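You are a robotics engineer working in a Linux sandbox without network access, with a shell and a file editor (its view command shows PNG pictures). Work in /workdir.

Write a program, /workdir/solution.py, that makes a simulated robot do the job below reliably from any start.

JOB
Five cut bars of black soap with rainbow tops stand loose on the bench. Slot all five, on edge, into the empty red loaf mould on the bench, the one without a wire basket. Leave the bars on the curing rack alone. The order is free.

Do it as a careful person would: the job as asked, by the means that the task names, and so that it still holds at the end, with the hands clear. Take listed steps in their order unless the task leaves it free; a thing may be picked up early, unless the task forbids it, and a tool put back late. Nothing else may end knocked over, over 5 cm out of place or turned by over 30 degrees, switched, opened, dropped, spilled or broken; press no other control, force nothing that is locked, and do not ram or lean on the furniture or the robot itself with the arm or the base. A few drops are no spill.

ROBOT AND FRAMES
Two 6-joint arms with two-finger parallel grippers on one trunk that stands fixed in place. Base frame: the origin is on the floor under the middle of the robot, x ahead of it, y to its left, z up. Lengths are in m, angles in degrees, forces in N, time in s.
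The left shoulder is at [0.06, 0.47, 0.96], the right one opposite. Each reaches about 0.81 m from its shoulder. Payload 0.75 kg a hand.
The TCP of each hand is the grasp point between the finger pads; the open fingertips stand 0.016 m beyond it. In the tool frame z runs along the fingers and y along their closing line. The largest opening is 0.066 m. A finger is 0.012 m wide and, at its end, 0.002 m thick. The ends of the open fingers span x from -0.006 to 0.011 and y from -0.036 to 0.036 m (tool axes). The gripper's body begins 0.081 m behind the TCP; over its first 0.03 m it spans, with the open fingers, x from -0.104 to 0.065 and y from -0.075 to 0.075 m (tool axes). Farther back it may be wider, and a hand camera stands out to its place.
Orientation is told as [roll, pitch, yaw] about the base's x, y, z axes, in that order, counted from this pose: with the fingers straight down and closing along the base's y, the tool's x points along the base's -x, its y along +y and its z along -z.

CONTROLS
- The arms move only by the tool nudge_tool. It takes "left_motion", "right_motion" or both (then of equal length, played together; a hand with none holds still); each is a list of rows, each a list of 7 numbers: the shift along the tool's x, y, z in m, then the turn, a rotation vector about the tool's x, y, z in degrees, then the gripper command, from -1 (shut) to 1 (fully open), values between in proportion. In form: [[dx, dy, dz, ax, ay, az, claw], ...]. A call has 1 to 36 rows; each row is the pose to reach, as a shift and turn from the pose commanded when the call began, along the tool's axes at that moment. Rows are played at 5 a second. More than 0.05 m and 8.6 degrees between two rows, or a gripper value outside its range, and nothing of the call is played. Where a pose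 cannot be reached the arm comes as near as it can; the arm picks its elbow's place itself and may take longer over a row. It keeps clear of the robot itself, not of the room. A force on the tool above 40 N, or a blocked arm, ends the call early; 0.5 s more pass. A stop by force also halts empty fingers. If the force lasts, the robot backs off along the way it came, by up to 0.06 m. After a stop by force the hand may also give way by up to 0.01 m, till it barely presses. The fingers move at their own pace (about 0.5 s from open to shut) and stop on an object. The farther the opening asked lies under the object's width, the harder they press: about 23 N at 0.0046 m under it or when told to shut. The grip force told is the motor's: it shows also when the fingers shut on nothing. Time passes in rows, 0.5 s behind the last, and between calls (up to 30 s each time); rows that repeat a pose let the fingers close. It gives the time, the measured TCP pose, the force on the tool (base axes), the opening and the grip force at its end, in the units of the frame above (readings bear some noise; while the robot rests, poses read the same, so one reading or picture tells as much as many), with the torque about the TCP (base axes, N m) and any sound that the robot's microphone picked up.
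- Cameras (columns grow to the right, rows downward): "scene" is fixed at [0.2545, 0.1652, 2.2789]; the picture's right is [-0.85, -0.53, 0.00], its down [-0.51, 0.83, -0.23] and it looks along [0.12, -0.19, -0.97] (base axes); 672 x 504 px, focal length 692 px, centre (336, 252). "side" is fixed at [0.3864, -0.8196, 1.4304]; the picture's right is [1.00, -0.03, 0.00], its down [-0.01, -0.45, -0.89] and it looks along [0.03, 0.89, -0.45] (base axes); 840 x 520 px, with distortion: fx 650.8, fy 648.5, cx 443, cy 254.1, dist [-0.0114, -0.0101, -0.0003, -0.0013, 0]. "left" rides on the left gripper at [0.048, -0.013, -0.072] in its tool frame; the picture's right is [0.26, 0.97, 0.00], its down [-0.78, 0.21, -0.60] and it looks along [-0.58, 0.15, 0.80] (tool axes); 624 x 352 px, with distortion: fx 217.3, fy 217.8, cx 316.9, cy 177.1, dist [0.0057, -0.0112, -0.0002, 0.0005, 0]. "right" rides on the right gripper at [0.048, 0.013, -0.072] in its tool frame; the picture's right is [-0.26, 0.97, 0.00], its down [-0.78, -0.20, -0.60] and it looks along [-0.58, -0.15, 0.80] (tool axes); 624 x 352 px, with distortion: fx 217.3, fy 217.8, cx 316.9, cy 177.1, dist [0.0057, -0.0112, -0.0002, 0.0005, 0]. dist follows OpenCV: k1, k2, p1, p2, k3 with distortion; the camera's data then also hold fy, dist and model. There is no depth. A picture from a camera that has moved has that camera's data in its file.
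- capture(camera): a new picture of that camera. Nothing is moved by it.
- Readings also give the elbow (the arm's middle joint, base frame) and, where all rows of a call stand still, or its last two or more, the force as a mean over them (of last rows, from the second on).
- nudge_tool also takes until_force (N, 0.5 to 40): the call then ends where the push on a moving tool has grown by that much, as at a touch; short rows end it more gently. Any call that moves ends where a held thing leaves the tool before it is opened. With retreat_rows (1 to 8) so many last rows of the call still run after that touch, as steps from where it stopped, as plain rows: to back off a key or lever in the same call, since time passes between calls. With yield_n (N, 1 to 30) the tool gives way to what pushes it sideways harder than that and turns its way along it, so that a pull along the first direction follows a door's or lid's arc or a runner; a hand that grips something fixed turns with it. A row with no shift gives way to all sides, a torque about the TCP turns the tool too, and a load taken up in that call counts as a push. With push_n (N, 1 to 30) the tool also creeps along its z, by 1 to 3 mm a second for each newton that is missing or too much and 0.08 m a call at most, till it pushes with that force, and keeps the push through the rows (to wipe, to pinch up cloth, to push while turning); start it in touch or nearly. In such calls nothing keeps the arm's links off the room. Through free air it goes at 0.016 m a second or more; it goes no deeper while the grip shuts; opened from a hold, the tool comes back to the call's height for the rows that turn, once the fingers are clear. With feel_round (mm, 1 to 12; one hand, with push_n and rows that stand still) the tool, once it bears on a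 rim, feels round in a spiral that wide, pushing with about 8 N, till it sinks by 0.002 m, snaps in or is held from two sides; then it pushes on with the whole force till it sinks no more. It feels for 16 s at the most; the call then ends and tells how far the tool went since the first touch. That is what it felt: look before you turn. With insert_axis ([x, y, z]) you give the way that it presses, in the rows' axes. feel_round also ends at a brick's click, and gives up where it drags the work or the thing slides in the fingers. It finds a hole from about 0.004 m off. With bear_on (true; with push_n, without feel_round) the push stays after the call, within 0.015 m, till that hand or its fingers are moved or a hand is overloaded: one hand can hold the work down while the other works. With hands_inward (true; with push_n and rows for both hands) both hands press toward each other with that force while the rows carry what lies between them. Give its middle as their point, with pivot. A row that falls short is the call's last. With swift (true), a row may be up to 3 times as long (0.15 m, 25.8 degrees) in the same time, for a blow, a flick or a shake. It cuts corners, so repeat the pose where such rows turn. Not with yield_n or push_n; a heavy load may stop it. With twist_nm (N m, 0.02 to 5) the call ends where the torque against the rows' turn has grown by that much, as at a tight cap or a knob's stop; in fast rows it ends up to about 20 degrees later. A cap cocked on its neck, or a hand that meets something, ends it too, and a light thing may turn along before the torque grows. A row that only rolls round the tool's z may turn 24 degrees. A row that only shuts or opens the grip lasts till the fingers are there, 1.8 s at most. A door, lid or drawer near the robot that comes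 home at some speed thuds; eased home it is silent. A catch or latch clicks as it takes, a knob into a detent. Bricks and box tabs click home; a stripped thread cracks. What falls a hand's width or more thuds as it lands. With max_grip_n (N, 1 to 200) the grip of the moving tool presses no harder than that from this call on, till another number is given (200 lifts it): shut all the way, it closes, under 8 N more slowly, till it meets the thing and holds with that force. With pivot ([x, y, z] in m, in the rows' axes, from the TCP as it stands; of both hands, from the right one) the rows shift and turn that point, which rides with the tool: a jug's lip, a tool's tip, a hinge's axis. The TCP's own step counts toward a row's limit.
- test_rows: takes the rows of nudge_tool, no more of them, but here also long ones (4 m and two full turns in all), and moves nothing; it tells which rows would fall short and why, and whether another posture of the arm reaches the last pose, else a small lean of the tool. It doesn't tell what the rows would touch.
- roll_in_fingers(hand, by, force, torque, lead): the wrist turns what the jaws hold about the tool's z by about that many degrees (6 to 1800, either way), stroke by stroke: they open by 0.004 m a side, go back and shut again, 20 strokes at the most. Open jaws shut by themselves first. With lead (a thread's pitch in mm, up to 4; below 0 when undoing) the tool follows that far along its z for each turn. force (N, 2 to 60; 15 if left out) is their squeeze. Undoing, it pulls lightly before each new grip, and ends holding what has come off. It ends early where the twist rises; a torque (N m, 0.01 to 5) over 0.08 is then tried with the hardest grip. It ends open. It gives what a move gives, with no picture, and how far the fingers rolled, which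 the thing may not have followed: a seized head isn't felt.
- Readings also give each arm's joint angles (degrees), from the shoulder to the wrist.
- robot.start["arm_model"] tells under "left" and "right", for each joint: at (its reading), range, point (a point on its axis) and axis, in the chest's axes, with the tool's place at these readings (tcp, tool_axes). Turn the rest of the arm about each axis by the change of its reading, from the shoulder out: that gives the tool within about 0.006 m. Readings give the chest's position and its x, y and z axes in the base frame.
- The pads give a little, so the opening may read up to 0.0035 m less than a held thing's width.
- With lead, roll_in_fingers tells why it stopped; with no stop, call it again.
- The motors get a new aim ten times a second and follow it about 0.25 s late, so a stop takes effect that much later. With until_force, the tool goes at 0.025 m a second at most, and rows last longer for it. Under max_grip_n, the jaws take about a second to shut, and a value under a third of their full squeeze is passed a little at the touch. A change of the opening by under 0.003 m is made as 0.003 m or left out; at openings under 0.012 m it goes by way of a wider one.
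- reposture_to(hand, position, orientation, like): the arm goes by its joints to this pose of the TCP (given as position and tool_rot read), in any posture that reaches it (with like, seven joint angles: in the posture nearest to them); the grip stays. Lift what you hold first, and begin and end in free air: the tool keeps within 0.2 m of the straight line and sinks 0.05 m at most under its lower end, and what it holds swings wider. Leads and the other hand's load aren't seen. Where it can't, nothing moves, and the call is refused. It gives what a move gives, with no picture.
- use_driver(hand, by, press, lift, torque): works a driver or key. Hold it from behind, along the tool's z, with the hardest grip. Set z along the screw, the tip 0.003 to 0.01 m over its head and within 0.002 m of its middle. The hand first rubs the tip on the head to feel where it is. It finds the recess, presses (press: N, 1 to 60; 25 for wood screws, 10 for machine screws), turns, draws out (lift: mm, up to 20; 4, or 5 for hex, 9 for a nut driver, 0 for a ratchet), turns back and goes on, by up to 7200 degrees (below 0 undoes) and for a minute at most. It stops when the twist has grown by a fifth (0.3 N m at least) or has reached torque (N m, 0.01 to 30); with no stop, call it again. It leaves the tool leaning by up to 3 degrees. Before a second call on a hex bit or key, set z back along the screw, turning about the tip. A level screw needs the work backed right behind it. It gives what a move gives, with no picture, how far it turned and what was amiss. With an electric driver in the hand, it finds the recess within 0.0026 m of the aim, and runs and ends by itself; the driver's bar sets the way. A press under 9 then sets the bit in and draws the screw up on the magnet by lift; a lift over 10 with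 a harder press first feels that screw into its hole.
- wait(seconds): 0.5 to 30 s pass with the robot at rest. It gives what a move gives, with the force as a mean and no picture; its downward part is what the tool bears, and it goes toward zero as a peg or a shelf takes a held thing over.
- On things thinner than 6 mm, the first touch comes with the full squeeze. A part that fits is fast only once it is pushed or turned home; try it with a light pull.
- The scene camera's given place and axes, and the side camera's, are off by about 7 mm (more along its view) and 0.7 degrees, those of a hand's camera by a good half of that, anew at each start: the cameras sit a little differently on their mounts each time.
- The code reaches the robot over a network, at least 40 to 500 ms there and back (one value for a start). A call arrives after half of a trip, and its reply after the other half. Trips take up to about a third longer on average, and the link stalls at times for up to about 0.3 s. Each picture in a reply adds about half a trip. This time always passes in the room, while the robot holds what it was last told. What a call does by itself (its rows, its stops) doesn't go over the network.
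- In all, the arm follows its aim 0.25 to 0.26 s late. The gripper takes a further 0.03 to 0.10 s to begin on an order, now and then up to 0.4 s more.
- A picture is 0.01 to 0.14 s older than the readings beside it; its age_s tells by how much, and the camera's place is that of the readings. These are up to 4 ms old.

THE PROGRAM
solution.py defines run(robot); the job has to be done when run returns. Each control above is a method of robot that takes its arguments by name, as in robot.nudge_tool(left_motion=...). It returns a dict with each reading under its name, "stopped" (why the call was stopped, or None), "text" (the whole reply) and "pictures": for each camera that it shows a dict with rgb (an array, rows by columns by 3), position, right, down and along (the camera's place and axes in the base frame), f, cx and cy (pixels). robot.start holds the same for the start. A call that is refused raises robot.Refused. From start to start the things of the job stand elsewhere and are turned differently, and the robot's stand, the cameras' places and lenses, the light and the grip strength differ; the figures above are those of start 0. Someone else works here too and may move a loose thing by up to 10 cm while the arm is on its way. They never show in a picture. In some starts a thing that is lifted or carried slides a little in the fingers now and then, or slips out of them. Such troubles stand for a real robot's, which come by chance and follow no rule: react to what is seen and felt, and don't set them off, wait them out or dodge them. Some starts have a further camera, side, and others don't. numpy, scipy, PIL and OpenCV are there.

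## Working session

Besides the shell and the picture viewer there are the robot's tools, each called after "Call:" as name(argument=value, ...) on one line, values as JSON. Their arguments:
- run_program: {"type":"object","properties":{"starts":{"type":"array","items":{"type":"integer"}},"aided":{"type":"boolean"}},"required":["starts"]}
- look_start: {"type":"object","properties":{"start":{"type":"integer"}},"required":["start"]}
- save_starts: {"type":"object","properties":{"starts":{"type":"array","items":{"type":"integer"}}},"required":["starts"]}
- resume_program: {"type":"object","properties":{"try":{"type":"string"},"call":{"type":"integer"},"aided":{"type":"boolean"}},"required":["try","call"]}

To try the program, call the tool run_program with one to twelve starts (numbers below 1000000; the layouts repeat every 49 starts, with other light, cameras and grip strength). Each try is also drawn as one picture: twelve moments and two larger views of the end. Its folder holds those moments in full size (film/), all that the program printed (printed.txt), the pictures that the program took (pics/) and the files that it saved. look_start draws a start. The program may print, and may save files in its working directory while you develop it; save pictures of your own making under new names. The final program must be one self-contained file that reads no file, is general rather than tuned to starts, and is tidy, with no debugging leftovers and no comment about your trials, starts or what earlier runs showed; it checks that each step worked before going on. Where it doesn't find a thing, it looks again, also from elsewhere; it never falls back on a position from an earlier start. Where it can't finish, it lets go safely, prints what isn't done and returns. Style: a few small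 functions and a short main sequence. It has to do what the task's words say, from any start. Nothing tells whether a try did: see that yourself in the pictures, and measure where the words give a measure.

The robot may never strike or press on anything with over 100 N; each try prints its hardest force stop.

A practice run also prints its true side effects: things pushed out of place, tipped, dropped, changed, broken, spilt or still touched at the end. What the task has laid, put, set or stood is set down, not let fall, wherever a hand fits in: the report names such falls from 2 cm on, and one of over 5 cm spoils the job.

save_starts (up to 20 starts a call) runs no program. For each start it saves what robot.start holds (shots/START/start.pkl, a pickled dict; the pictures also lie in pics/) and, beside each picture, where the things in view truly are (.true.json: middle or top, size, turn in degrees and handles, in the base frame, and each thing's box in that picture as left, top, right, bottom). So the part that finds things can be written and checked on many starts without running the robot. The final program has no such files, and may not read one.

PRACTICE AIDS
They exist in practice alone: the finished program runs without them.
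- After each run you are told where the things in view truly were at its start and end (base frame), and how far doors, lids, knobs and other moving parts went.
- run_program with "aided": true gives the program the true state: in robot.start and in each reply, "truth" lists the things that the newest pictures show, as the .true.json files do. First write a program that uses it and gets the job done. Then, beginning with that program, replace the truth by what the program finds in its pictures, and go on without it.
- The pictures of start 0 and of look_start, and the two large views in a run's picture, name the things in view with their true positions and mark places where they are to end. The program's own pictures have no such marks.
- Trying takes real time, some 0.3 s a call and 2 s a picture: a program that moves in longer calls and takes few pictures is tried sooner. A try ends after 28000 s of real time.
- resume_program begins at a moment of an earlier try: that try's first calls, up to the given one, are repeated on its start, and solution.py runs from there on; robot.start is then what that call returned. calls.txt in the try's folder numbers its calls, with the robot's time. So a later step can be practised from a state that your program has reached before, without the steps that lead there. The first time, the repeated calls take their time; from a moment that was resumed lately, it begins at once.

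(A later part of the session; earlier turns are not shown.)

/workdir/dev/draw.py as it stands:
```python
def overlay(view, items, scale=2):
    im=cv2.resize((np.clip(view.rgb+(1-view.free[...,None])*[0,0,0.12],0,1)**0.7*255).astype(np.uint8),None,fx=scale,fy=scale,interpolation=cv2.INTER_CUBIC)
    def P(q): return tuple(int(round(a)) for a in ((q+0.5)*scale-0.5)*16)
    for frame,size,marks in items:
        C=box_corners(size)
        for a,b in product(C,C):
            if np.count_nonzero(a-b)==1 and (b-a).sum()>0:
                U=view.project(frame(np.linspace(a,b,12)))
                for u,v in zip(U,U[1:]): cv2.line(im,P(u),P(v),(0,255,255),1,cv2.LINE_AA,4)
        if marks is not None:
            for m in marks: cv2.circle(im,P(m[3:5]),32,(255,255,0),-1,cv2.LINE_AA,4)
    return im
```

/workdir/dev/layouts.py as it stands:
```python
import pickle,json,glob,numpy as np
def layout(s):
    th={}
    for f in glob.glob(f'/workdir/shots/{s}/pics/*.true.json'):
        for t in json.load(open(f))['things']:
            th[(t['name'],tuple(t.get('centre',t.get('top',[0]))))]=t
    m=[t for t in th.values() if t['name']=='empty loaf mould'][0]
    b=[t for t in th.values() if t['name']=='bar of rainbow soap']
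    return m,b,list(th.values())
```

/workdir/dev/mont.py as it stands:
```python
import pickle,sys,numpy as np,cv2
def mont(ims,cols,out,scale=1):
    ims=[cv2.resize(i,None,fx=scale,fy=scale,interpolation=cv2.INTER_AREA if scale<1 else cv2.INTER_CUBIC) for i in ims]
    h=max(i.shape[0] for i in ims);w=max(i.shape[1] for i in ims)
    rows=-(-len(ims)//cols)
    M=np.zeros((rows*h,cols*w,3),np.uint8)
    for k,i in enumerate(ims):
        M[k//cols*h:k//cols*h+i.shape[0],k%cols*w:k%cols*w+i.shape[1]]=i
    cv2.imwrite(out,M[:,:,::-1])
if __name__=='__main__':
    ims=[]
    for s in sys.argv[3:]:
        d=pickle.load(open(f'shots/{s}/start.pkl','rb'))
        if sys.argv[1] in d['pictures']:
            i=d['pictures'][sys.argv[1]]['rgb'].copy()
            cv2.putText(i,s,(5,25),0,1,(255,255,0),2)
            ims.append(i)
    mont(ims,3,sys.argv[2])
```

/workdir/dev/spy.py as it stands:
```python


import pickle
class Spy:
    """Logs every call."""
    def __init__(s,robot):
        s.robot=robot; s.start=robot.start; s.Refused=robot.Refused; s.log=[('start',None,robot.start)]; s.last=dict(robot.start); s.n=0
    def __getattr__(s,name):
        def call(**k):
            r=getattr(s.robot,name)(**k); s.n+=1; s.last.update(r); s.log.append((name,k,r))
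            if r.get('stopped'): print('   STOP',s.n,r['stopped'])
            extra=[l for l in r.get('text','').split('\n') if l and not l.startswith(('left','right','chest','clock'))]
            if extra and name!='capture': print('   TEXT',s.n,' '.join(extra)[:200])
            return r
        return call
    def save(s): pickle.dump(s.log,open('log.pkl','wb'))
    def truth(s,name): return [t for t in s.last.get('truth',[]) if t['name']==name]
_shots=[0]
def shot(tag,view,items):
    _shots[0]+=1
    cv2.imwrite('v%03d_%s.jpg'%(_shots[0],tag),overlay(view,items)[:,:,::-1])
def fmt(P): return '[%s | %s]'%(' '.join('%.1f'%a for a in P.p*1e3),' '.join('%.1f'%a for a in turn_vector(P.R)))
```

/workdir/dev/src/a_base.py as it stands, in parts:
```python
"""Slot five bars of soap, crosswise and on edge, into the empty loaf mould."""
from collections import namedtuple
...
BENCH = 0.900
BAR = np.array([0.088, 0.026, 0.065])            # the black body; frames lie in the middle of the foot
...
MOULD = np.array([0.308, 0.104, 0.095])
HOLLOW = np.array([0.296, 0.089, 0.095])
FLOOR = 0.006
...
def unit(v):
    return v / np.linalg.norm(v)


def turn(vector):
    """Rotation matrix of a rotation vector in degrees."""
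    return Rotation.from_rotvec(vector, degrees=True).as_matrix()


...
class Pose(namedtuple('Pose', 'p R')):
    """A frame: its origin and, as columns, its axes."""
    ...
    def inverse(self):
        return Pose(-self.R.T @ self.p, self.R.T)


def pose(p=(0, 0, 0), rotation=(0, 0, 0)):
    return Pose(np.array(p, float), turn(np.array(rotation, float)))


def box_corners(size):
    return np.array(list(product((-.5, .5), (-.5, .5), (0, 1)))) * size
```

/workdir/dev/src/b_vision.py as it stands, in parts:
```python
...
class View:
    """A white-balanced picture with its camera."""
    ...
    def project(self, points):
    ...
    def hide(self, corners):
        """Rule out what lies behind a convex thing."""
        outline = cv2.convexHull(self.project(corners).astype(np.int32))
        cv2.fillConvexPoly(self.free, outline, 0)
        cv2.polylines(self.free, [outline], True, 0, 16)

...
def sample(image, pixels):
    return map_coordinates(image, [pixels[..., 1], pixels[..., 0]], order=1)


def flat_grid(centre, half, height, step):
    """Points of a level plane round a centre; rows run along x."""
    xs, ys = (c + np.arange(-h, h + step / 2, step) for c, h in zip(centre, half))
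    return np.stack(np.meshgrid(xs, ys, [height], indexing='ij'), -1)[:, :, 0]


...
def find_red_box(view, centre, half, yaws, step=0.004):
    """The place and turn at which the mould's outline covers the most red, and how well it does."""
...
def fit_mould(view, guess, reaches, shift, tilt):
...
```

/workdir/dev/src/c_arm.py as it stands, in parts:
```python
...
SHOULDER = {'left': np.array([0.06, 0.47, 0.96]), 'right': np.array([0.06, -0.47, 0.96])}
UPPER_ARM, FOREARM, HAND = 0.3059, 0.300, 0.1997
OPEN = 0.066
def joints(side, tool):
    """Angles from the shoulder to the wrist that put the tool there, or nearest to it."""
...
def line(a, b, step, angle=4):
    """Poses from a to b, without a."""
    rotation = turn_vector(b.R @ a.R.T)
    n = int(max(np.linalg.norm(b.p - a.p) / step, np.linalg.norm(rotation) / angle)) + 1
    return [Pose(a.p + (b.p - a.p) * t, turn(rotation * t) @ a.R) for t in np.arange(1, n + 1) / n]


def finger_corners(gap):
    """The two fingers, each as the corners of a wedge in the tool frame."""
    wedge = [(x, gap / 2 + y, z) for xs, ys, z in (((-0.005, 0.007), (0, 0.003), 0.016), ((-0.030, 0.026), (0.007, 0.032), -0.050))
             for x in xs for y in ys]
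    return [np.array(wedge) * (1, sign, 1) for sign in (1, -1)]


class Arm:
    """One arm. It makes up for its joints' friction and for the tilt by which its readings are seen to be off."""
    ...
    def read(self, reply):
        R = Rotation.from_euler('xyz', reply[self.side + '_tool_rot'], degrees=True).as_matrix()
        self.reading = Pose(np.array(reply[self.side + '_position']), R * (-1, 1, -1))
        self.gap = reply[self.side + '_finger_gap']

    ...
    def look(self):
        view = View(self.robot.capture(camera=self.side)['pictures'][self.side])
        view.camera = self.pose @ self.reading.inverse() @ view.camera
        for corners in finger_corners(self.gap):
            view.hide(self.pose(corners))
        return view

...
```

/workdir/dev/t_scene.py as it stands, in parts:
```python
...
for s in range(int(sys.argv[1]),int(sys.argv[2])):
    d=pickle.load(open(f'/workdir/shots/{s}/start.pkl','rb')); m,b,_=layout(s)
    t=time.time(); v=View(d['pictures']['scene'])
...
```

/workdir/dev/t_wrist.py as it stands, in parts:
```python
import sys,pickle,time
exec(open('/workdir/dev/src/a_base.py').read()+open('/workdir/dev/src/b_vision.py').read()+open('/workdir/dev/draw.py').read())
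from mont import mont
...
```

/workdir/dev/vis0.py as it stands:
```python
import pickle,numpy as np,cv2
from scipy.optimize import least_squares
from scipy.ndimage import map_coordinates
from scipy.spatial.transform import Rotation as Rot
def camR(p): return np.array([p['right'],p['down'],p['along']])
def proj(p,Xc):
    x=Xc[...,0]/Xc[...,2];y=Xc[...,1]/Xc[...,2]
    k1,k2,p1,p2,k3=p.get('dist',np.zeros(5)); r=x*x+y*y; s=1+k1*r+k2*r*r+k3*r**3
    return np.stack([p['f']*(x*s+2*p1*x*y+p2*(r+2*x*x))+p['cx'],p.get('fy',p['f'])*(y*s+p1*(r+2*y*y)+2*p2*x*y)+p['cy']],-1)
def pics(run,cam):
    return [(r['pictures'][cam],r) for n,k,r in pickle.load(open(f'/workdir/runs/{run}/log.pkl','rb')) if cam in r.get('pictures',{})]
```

View /tmp/z.png

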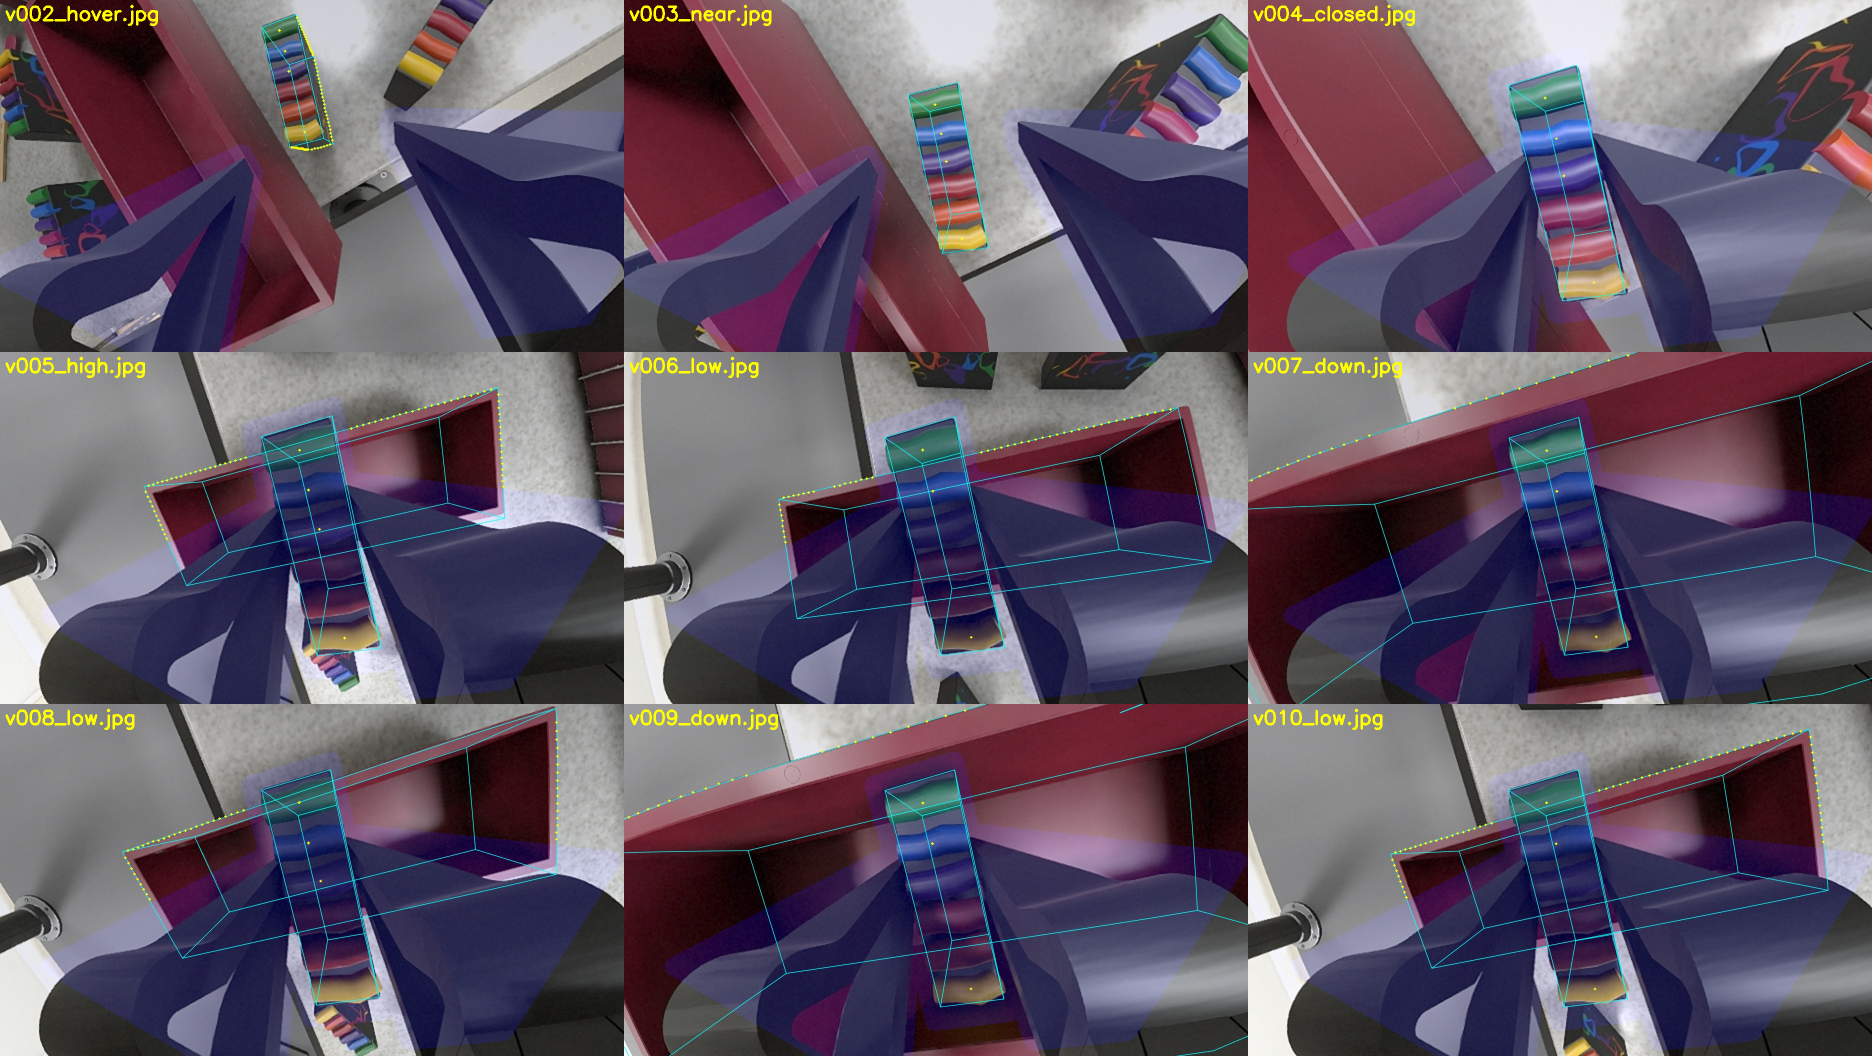

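View /workdir/runs/008_start22/film.png

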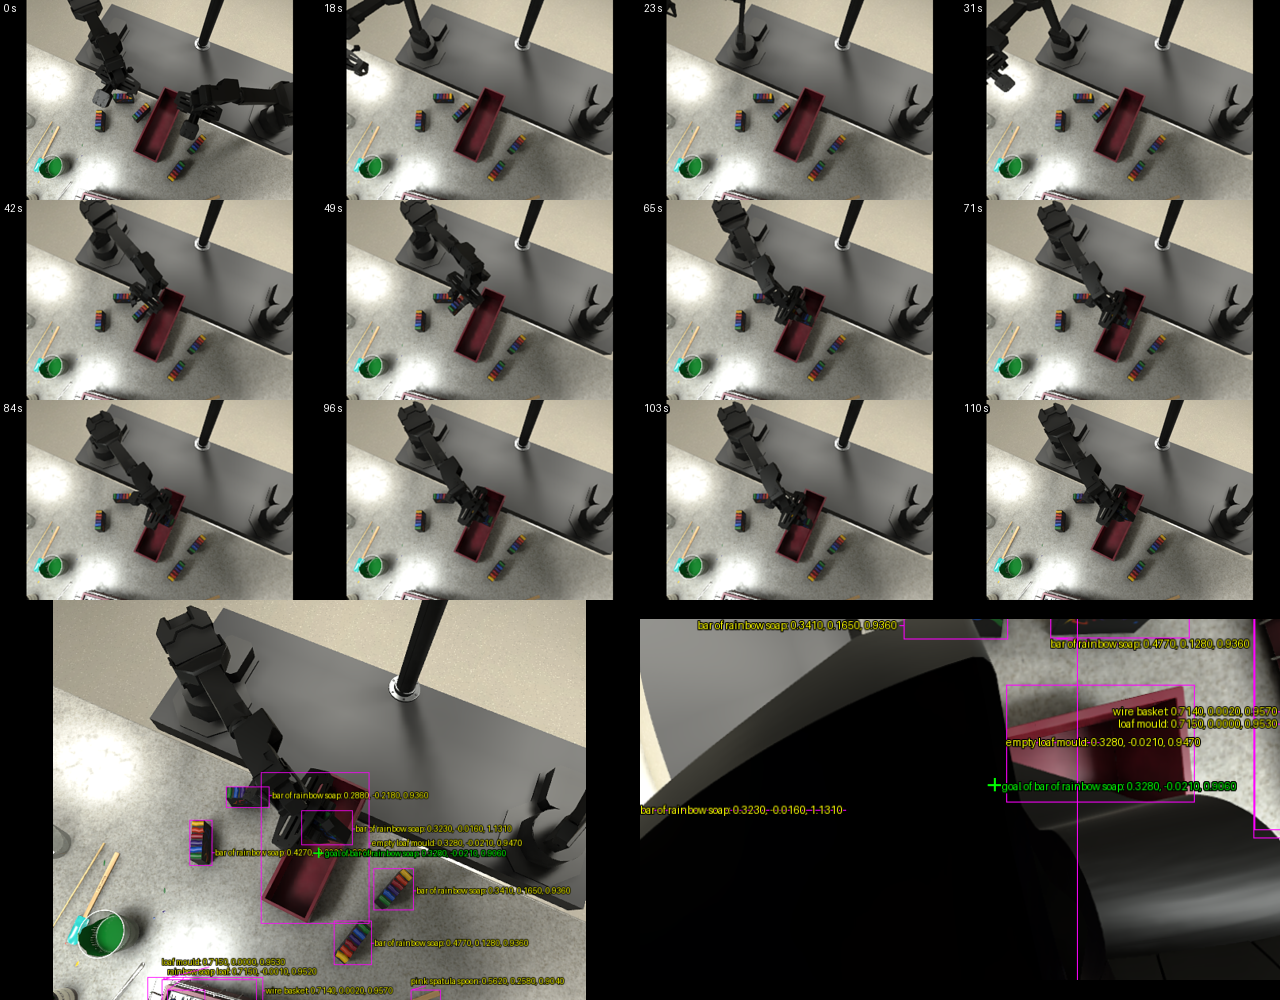

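```bash
cd /workdir/dev; cat > t_edge.py <<'E'
import sys,pickle,time
exec(open('/workdir/dev/src/a_base.py').read()+open('/workdir/dev/src/b_vision.py').read()+open('/workdir/dev/draw.py').read())
from layouts import layout
from mont import mont
L=sorted(range(49),key=lambda s:layout(s)[0]['centre'][0])
print([(s,layout(s)[0]['centre'][0]) for s in L])
ims=[]
for s in L[:8]+L[12:49:5]:
    d=pickle.load(open(f'/workdir/shots/{s}/start.pkl','rb')); m,b,_=layout(s); v=View(d['pictures']['scene'])
    g=flat_grid((0.4,0),(0.35,0.45),BENCH,0.002); px=v.project(g)
    im=np.stack([sample(v.rgb[...,k],px) for k in range(3)],-1); im=np.ascontiguousarray((np.clip(im,0,1)**0.7*255).astype(np.uint8))
    C=pose(m['centre'],Z*m['yaw'])(box_corners(MOULD)[[0,2,6,4]])
    cv2.polylines(im,[((C[:,[1,0]]-[-0.45,0.05])/0.002).astype(np.int32)],True,(0,255,255),1)
    for x in (0.2,0.3): cv2.line(im,(0,int((x-0.05)/0.002)),(451,int((x-0.05)/0.002)),(255,255,0),1)
    im=np.ascontiguousarray(im[::-1,::-1]); cv2.putText(im,str(s),(5,25),0,1,(255,255,0),2); ims.append(im)
mont(ims,4,'/tmp/z.png',1)
E
python3 t_edge.py
```

```text
[(22, 0.329), (16, 0.341), (20, 0.345), (13, 0.347), (37, 0.35), (3, 0.352), (11, 0.352), (24, 0.357), (7, 0.362), (31, 0.368), (39, 0.369), (28, 0.376), (2, 0.378), (47, 0.38), (18, 0.385), (21, 0.385), (27, 0.385), (30, 0.385), (33, 0.386), (32, 0.391), (40, 0.391), (12, 0.4), (42, 0.404), (6, 0.407), (15, 0.408), (4, 0.414), (10, 0.416), (45, 0.417), (14, 0.42), (48, 0.421), (29, 0.428), (1, 0.435), (41, 0.435), (35, 0.437), (26, 0.439), (9, 0.442), (19, 0.443), (8, 0.445), (36, 0.449), (5, 0.453), (17, 0.454), (23, 0.457), (25, 0.464), (43, 0.481), (34, 0.485), (44, 0.485), (46, 0.488), (38, 0.491), (0, 0.499)]
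```

View /tmp/z.png

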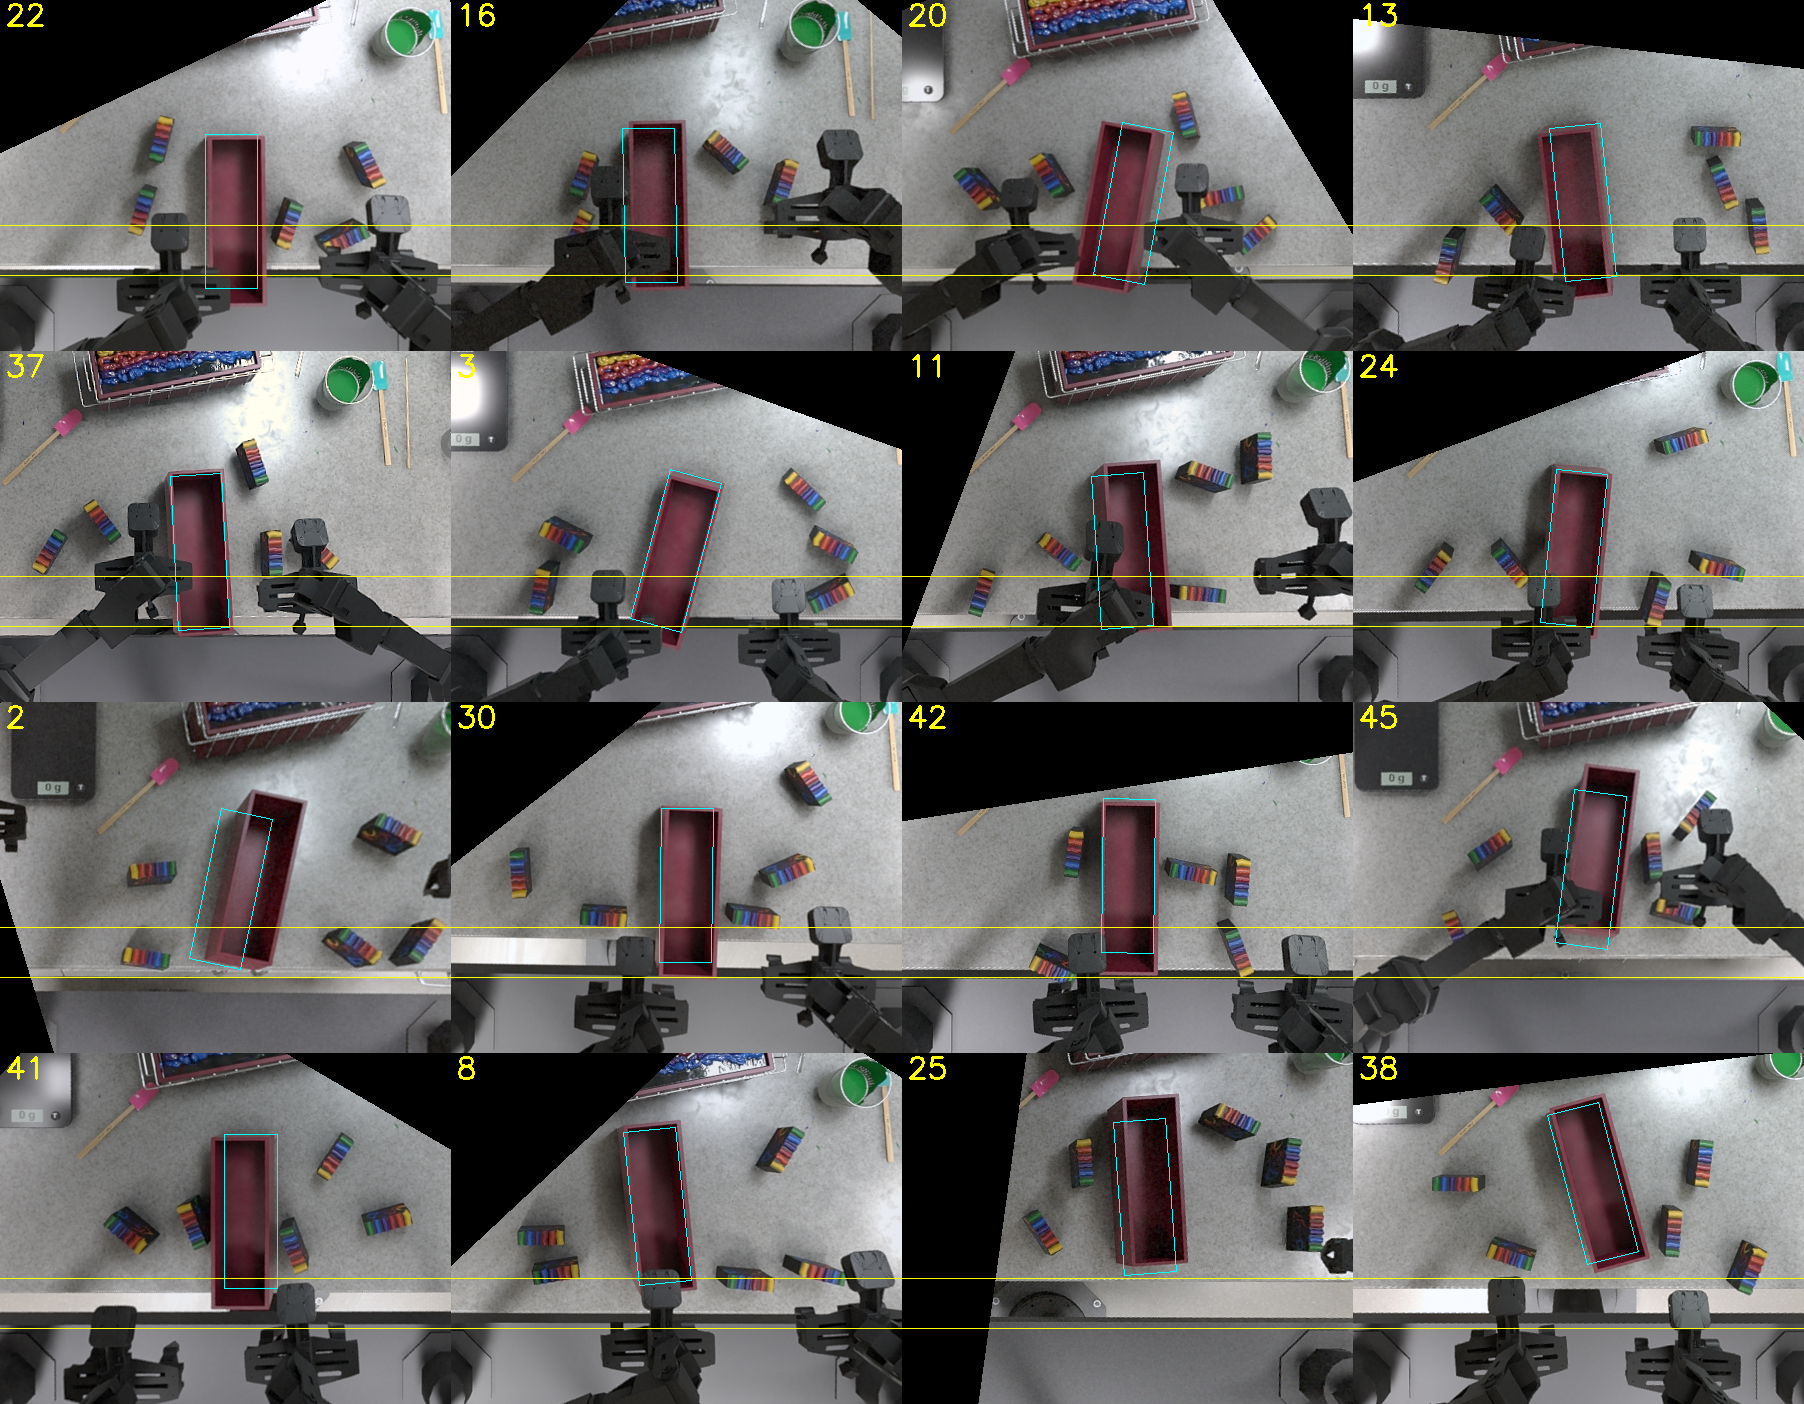

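```bash
cd /workdir; ls runs/008_start22/pics | grep png | tr '\n' ' '; python3 - <<'E'
import sys; sys.path.insert(0,'dev')
exec(open('/workdir/dev/src/a_base.py').read()+open('/workdir/dev/src/b_vision.py').read())
from vis0 import pics
from mont import mont
P=pics('008_start22','right')
ims=[]
for i in (5,7):
    v=View(P[i][0]); r=cv2.GaussianBlur(v.rgb,(0,0),0.7)
    rho=(r[...,0]-r[...,1])/(r[...,0]+r[...,1]+0.05)
    ims+=[(np.clip(v.rgb,0,1)*255).astype(np.uint8),np.dstack([(np.clip(rho*3+0.2,0,1)*255).astype(np.uint8)]*3)]
v=View(P[7][0]); print(np.round(v.rgb[15:45:2,450]*255).astype(int).tolist())
mont(ims,2,'/tmp/z.png',1.4)
E
```

```text
000_left.png 000_right.png 000_scene.png 000_side.png 010_scene.png 017_right.png 019_right.png 023_right.png 030_right.png 032_right.png 039_right.png 043_right.png 050_right.png 054_right.png 060_right.png [[110, 108, 107], [105, 105, 101], [107, 107, 103], [108, 107, 104], [105, 105, 101], [105, 105, 102], [101, 101, 99], [96, 96, 94], [88, 90, 85], [87, 83, 80], [76, 44, 49], [99, 50, 60], [99, 46, 58], [101, 49, 62], [102, 49, 61]]
```

View /tmp/z.png

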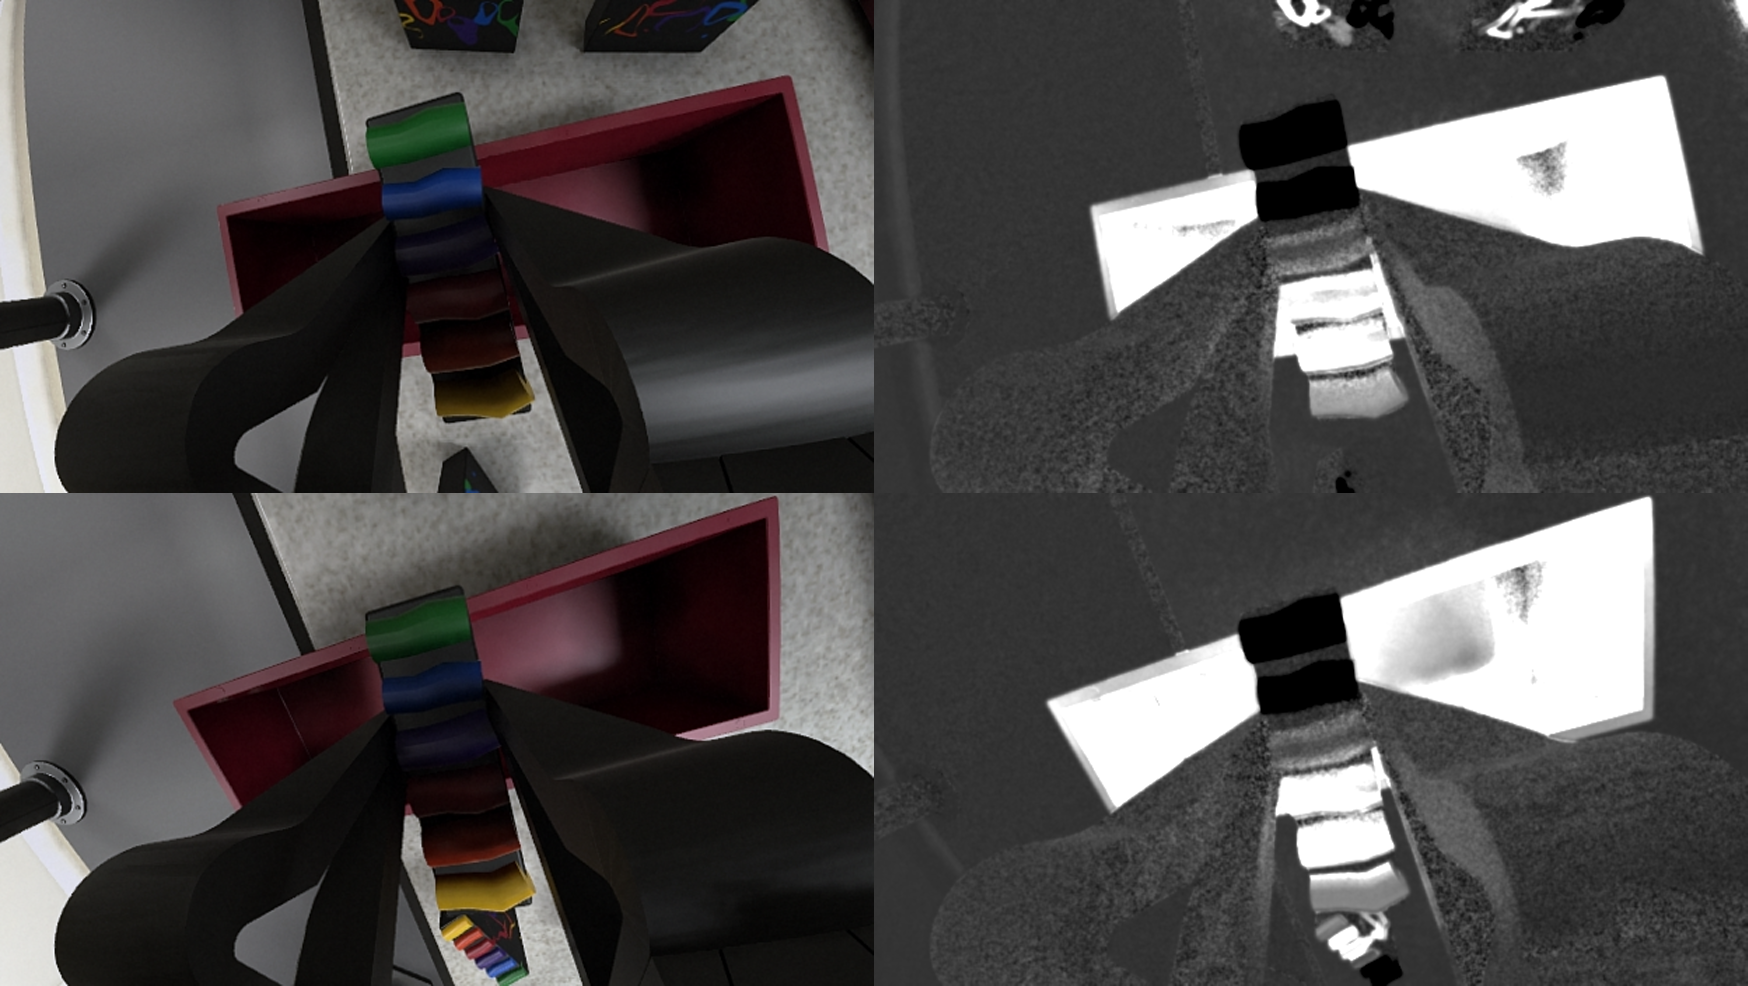

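```bash
cd /workdir/dev; cat > t_refit.py <<'E'
import sys,pickle,time
exec(''.join(open('/workdir/dev/'+f).read() for f in ('src/a_base.py','src/b_vision.py','src/c_arm.py','draw.py','spy.py')))
from mont import mont
log=pickle.load(open('/workdir/runs/008_start22/log.pkl','rb'))
class Fake:
    start=log[0][2]
    def capture(s,camera): return s.r
f=Fake(); arm=Arm(f,'right'); ims=[]
for i,(n,k,r) in enumerate(log):
    if 'right_position' in r: arm.read(r)
    if n=='capture' and k['camera']=='right' and i>20 and arm.pose.p[2]>1.03:
        f.r=r; v=arm.look()
        v.hide((arm.pose@pose((-0.01,0,0.0),Y*0)@pose((-0.010,0,0.057),Y*208).inverse())(box_corners(BAR+(0.01,0.004,0.008))))
        m,sc=find_red_box(v,(0.329,-0.012),(0.06,0.06),np.arange(-12,13,2))
        m,mk,e=fit_mould(v,m,(16,10,6,3,2),0.02,4)
        print(i,fmt(m@pose((0,0,0.095))),len(mk),len(e),np.median(abs(e)).round(2),np.round(joints('right',arm.reading),1))
        ims.append(overlay(v,[(m,MOULD,mk)]))
mont(ims,2,'/tmp/z.png',0.7)
E
python3 t_refit.py
```

```text
22 [321.5 -15.1 1002.9 | 2.2 1.4 2.2] 70 70 0.25 [ 55.5  33.2  41.4  12.   84.7 144.6]
24 [332.4 -12.8 995.5 | 1.9 -0.1 0.2] 57 57 0.21 [ 51.5  22.6  69.1  28.6  59.5 131.3]
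32 [320.9 -15.9 1003.4 | 2.1 1.1 2.0] 72 72 0.17 [ 56.4  36.3  42.3  11.1  84.5 148.2]
40 [328.1 -13.0 995.1 | 1.9 -0.2 1.0] 61 61 0.22 [ 53.9  28.7  56.6  19.1  71.2 142.1]
```

```bash
cd /workdir/dev; cat > src/d_plan.py <<'E'


# ---------------------------------------------------------------- planning

BAR_BOX = BAR + (0, 0, 0.008)
DEPTH = HOLLOW[2] - FLOOR
GRIP_HEIGHT = 0.059
TIP = 10                    # degrees by which one end of a bar leads into the mould
# Places along the mould, far end first, each with the bar's lean towards the robot.
SLOT_ROWS = (((0.097, 6), (0.050, 6), (0.003, 6), (-0.044, 6), (-0.097, 0)),
             ((0.077, 10), (0.036, 10), (-0.005, 10), (-0.046, 10), (-0.098, 0)),
             ((0.060, 14), (0.024, 14), (-0.012, 14), (-0.048, 14), (-0.099, 0)))

Grip = namedtuple('Grip', 'side way tilt lean twist gap')


def hand_points(gap):
    """Points all over the fingers, the rail and the cameras' housings."""
    fingers = [np.linspace(f[:4], f[4:], 12).reshape(-1, 3) for f in finger_corners(gap)]
    rail = list(product((-0.022, 0.018), np.linspace(-0.075, 0.075, 9), [-0.076]))
    housings = [(x, y, z) for x, z in ((-0.04, -0.087), (-0.07, -0.092), (-0.103, -0.096), (-0.118, -0.118), (0.06, -0.075))
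                for y in (-0.024, 0, 0.024)]
    return np.vstack([*fingers, rail, housings])


def clearance(points, boxes):
    least = 1.0
    for frame, size in boxes:
        out = abs(frame.inverse()(points) - Z * size[2] / 2) - size / 2
        least = min(least, (np.linalg.norm(np.maximum(out, 0), axis=1) + np.minimum(out.max(1), 0)).min())
    return least


def stretch(side, tool):
    return np.linalg.norm(tool.p - HAND * tool.R[:, 2] - SHOULDER[side])


def within_reach(side, tool):
    """The pose, drawn level towards the shoulder as far as need be."""
    inward = unit((SHOULDER[side] - tool.p + HAND * tool.R[:, 2]) * (1, 1, 0))
    while stretch(side, tool) > 0.592 and inward @ (SHOULDER[side] - tool.p) > 0.2:
        tool = tool + inward * 0.003
    return tool


def strain(side, tool):
    """0 for an easy pose, above 1 for a hard one, infinite beyond the arm's range."""
    d = stretch(side, tool)
    if d > 0.601:
        return np.inf
    q = joints(side, tool)
    return np.inf if abs(q[5]) > 169 or q[4] > 120 or q[4] < 15 else (max(d - 0.55, 0) / 0.035) ** 3


def crowding(tool, gap, boxes):
    return (max(0.010 - clearance(tool(hand_points(gap)), boxes), 0) / 0.006) ** 2


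def hold(tilt, lean=0, twist=0):
    """The tool in the frame of a bar whose x points to the wrist. The more it tilts, the farther along it grips."""
    along = -0.004 - 0.0005 * max(tilt - 15, 0)
    return pose((along, 0, GRIP_HEIGHT), Z * twist) @ pose(rotation=X * lean) @ pose(rotation=Y * (180 + tilt))


def facing(frame, direction):
    """The frame or its half turn, whichever has its x that way."""
    return frame if frame.R[:, 0] @ direction >= 0 else frame @ pose(rotation=Z * 180)


def grip_pose(bar, grip):
    return facing(bar, grip.way) @ hold(grip.tilt, grip.lean, grip.twist)


def in_slot(mould, slot, side, height=0.0, tip=0.0, play=0.0005):
    """A bar in its slot, its x to the wrist. The end that tips down (+: the wrist's) is this high over the floor
    and has this much play to its wall."""
    along, lean = slot
    frame = facing(mould @ pose((along, 0, FLOOR), Z * 90), SHOULDER[side] - mould.p)
    away = np.sign(frame.R[:, 1] @ mould.R[:, 0])
    end = -1 if tip < 0 else 1
    R = turn(Y * tip) @ turn(X * lean * away)
    corner = np.array([end, -away, 0]) * BAR / 2
    return frame @ Pose(np.array([end * (HOLLOW[1] / 2 - play), corner[1], height]) - R @ corner, R)


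def placing_cost(side, tilt, mould, slot, boxes):
    seated = in_slot(mould, slot, side) @ hold(tilt)
    entering = in_slot(mould, slot, side, DEPTH + 0.008, TIP) @ hold(tilt)
    entered = in_slot(mould, slot, side, DEPTH - 0.02) @ hold(tilt)
    return max(strain(side, p) for p in (seated, entering, entered)) + crowding(seated, 0.034, boxes) + ((tilt - 25) / 15) ** 2


def best_grip(side, tilt, bar, boxes):
    """The easiest grip on a bar with this arm and tilt, and its cost."""
    options = [(np.inf, None)]
    for way, lean, twist in product((1, -1), (0, 8, -8, 16, -16), (0, 12, -12)):
        grip = Grip(side, bar.R[:, 0] * way, tilt, lean, twist, OPEN)
        tool = grip_pose(bar, grip)
        cost = strain(side, tool + Z * 0.02) + (lean / 8) ** 2 + abs(twist) / 12
        if cost < min(options, key=lambda o: o[0])[0]:
            least = 0.036 + 0.0004 * (abs(lean) + abs(twist))
            options += [(cost + crowding(tool, gap, boxes) + 0.003 / (gap - least + 0.003), grip._replace(gap=gap))
                        for gap in (least, least + 0.008, 0.060)]
    return min(options, key=lambda o: o[0])


TILTS = (12, 18, 25, 32, 39, 45)


def others(bars, bar=None):
    return [(b, BAR_BOX) for b in bars if b is not bar]


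def plan_slotting(bars, mould, slot):
    """The easiest bar to put in this slot: cost, bar and grip."""
    options = [(np.inf, None, None)]
    for side, tilt, bar in product(SHOULDER, TILTS, bars):
        cost = placing_cost(side, tilt, mould, slot, others(bars, bar))
        if cost < min(options, key=lambda o: o[0])[0]:
            more, grip = best_grip(side, tilt, bar, others(bars, bar) + [(mould, MOULD)])
            options.append((cost + more, bar, grip))
    return min(options, key=lambda o: o[0])
E
cat > t_plan.py <<'E'
import sys,pickle,time
exec(''.join(open('/workdir/dev/'+f).read() for f in ('src/a_base.py','src/b_vision.py','src/c_arm.py','src/d_plan.py')))
from layouts import layout
for s in range(49):
    m,b,_=layout(s); t0=time.time()
    mould=pose((*m['centre'][:2],BENCH),Z*m['yaw']); bars=[pose((*t['centre'][:2],BENCH),Z*t['yaw']) for t in b]
    near=min(SHOULDER.values(),key=lambda S:np.linalg.norm(S-mould.p))
    mould=facing(mould,mould.p-near)
    c=[min(placing_cost(sd,t,mould,row[0],[]) for sd in SHOULDER for t in TILTS) for row in SLOT_ROWS]
    k=next((i for i,x in enumerate(c) if x<1.0),2); o=[]
    for slot in SLOT_ROWS[k]:
        cost,bar,g=plan_slotting(bars,mould,slot)
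        if bar is None: o.append('  --RELAY--  '); bars.pop(); continue
        cl=clearance(grip_pose(bar,g)(hand_points(g.gap)),others(bars,bar)+[(mould,MOULD)])
        o.append('%4.1f %s%d%s%s%s'%(cost,g.side[0],g.tilt,'/%d'%g.lean if g.lean else '','t' if g.twist else '',' c%d'%(cl*1e3) if cl<0.007 else ''))
        bars=[x for x in bars if x is not bar]
    print('%2d'%s,k,'%.1f'%c[k],'|'.join('%-14s'%x for x in o))
print(time.time()-t0)
E
python3 t_plan.py
```

```text
 0 2 3.2  3.3 r45      | 1.0 r32      | 1.3 r25t     | 1.3 l39      | 1.4 l39      
 1 1 0.8  0.9 r32      | 0.2 r25      | 0.1 r25      | 0.5 l32      | 0.4 l32      
 2 0 0.3  0.4 r32      | 0.2 r25      | 0.1 r25      | 0.1 l25      | 0.1 l25      
 3 0 0.2  0.3 r32      | 0.1 r25      | 0.1 l25      | 0.1 l25      | 1.0 r39      
 4 1 0.4  0.5 l32      | 0.1 l25      | 0.6 r32      | 0.3 r25      | 0.2 r25      
 5 2 0.4  0.5 l32      | 0.2 l25      | 0.8 r32      | 0.3 r25      | 0.5 r32      
 6 1 0.7  0.8 l32      | 0.2 l25      | 0.3 r32      | 0.1 r25      | 0.1 r25      
 7 0 0.1  0.2 l25      | 0.1 l25      | 1.5 r39      | 1.1 r39      | 3.8 l18/-8t  
 8 2 0.3  0.4 l32      | 0.1 l25      | 0.8 r32      | 0.3 r25      | 0.3 r32      
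 9 2 1.2  1.3 r32      | 0.3 r25      | 0.4 l32      | 0.3 l32      | 0.7 r25 c6   
10 2 0.3  0.4 l25      | 0.1 l25      | 1.0 r39      |44.6 l39/-16t c-25|  --RELAY--   
11 0 0.3  0.4 l32      | 0.1 l25      | 0.1 r25      | 0.1 r25      | 0.1 r25      
12 0 1.0  1.1 l32      | 0.1 l25      | 1.3 r39      | 0.5 r32      | 0.3 r32      
13 0 0.4  0.5 l32      | 0.2 l25      | 0.1 r25      | 0.1 r25      | 0.1 r25      
14 0 0.5  0.7 l32      | 0.1 l25      | 0.6 l25      | 1.1 r39      | 0.5 r32      
15 2 0.3  0.4 r32      | 0.1 r25      | 0.1 r25      | 0.1 l25      | 0.1 l25      
16 0 0.0  0.1 l25      | 0.1 l25      | 0.3 r32      | 0.1 r25      | 1.1 r25t     
17 2 0.9  1.0 r32      | 0.3 r32      | 0.6 l32      | 0.5 l25      | 1.2 r39      
18 1 0.6  0.7 l32      | 0.2 l25      | 0.1 r25      | 0.1 r25      | 3.6 r25/8 c2 
19 1 0.9  1.0 l32      | 0.3 l32      | 1.5 r39      | 0.4 r32      | 1.9 r32/8    
20 0 0.1  0.2 r25      | 0.1 r25      | 0.1 l25      | 0.1 l25      | 0.4 r25      
21 0 0.4  0.5 r32      | 0.1 r25      | 0.8 l32      | 2.0 r18/-8 c5|10.9 l18/8 c-7
22 0 0.2  0.3 r32      | 0.1 r25      | 0.1 l25      | 0.1 l25      | 1.9 r25/8 c5 
23 1 0.3  0.4 l32      | 0.1 l25      | 0.1 l25      |  --RELAY--   |  --RELAY--   
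24 0 0.7  0.8 r32      | 0.3 l25      | 0.1 l25      | 0.1 r25      | 1.3 r25/8    
25 2 1.4  1.5 r39      | 0.4 r32      | 0.2 r25      | 0.4 l32      | 0.6 l32      
26 1 0.3  0.4 r32      | 0.1 r25      | 0.1 r25      | 1.0 l32      | 5.4 l32/-8t  
27 1 0.6  0.7 l32      | 0.2 l25      | 0.1 r25      | 0.1 r25      | 0.4 r18      
28 0 0.0  0.1 r25      | 0.6 l32      | 0.1 l25      |  --RELAY--   |  --RELAY--   
29 0 0.5  0.6 l32      | 0.2 l25      | 0.8 l32      | 1.0 r32      | 0.4 r32      
30 1 0.3  0.4 r32      | 0.1 r25      | 0.1 r25      | 0.1 l25      | 0.1 l25      
31 1 0.3  0.4 r32      | 0.1 l25      | 0.1 l25      | 0.3 r25      | 3.6 r25/-8 c2
32 0 0.0  0.1 l25      | 0.3 l32      | 0.4 r32      | 0.1 r25      | 0.1 r25      
33 0 0.6  0.7 r32      | 0.1 r25      | 0.2 r25      | 0.3 l25      | 0.1 l25      
34 2 0.3  0.4 l32      | 1.7 l25/8 c6 | 4.4 l39/8t   | 3.9 r45      | 4.0 r45      
35 2 0.3  0.4 r32      | 0.1 r25      | 0.6 r32      | 0.3 l32      | 0.4 l32      
36 1 0.2  0.3 l25      | 0.1 l25      | 1.4 l32t     | 2.7 l39      | 2.3 r45      
37 0 0.0  0.1 l25      | 0.1 l25      | 0.4 r32      | 0.1 r25      | 0.5 r32      
38 2 4.1  4.2 l45      | 2.3 r39      | 0.4 r32      | 0.3 r25      | 1.1 l39      
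39 0 0.6  0.7 l32      | 0.1 l25      | 0.3 r32      | 0.1 r25      | 0.1 r25      
40 1 0.5  0.6 l32      | 0.1 l25      | 0.2 r25      | 0.1 r25      | 0.1 r25      
41 1 0.8  0.9 r32      | 0.2 r25      | 1.4 l39      | 3.4 r25/-8 c2| 5.4 l32/-8t c3
42 2 0.3  0.4 r32      | 0.1 r25      | 0.1 l25      | 0.1 r25      | 1.4 l25 c6   
43 1 0.5  0.6 l32      | 0.2 l25      | 8.0 l45/8t c1|  --RELAY--   | 3.5 r45      
44 2 4.2  4.3 r45      | 1.7 r39      | 0.6 l32      | 0.2 r25      | 4.4 l32/-8t c6
45 1 0.5  0.6 r32      | 0.2 r25      | 0.4 l32      | 0.1 l25      | 1.2 r25      
46 2 0.1  0.2 r25      | 0.1 r25      | 0.1 r25      | 2.2 r39t     |  --RELAY--   
47 0 0.4  0.5 l32      | 0.1 l25      | 0.6 r32      | 0.3 r25      | 0.3 r25      
48 0 0.5  0.6 l32      | 0.1 l25      | 1.1 l32 c5   | 2.0 l32/8    | 9.0 l45/-8t c1
0.23648810386657715
```

```bash
cd /workdir/dev; cat > t_map.py <<'E'
import sys,pickle,time
exec(''.join(open('/workdir/dev/'+f).read() for f in ('src/a_base.py','src/b_vision.py','src/c_arm.py','src/d_plan.py')))
from layouts import layout
from mont import mont
ims=[]
for s in [int(a) for a in sys.argv[1:]]:
    m,b,al=layout(s); im=np.full((420,600,3),255,np.uint8)
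    P=lambda X_:np.stack([300-X_[...,1]*500,410-X_[...,0]*500],-1).astype(np.int32)
    for t in al:
        if 'centre' not in t: continue
        size={'empty loaf mould':MOULD,'bar of rainbow soap':BAR}.get(t['name'],np.array(t.get('size',[.01,.01,.01])))
        cv2.polylines(im,[P(pose(t['centre'],Z*t.get('yaw',0))(box_corners(size)[[0,2,6,4]]))],True,(200,0,0) if 'empty' in t['name'] else (0,0,0) if 'bar of' in t['name'] else (0,150,255),1,cv2.LINE_AA)
    for S in SHOULDER.values():
        cv2.circle(im,tuple(P(S).tolist()),5,(0,0,255),-1); cv2.circle(im,tuple(P(S).tolist()),int(0.56*500),(180,180,255),1)
    cv2.putText(im,str(s),(5,25),0,1,(0,0,0),2); ims.append(im)
mont(ims,3,'/tmp/z.png',1)
E
python3 t_map.py 10 21 26 28 41 43 23 46 48 7 34 44
```

```text
(no output)
```

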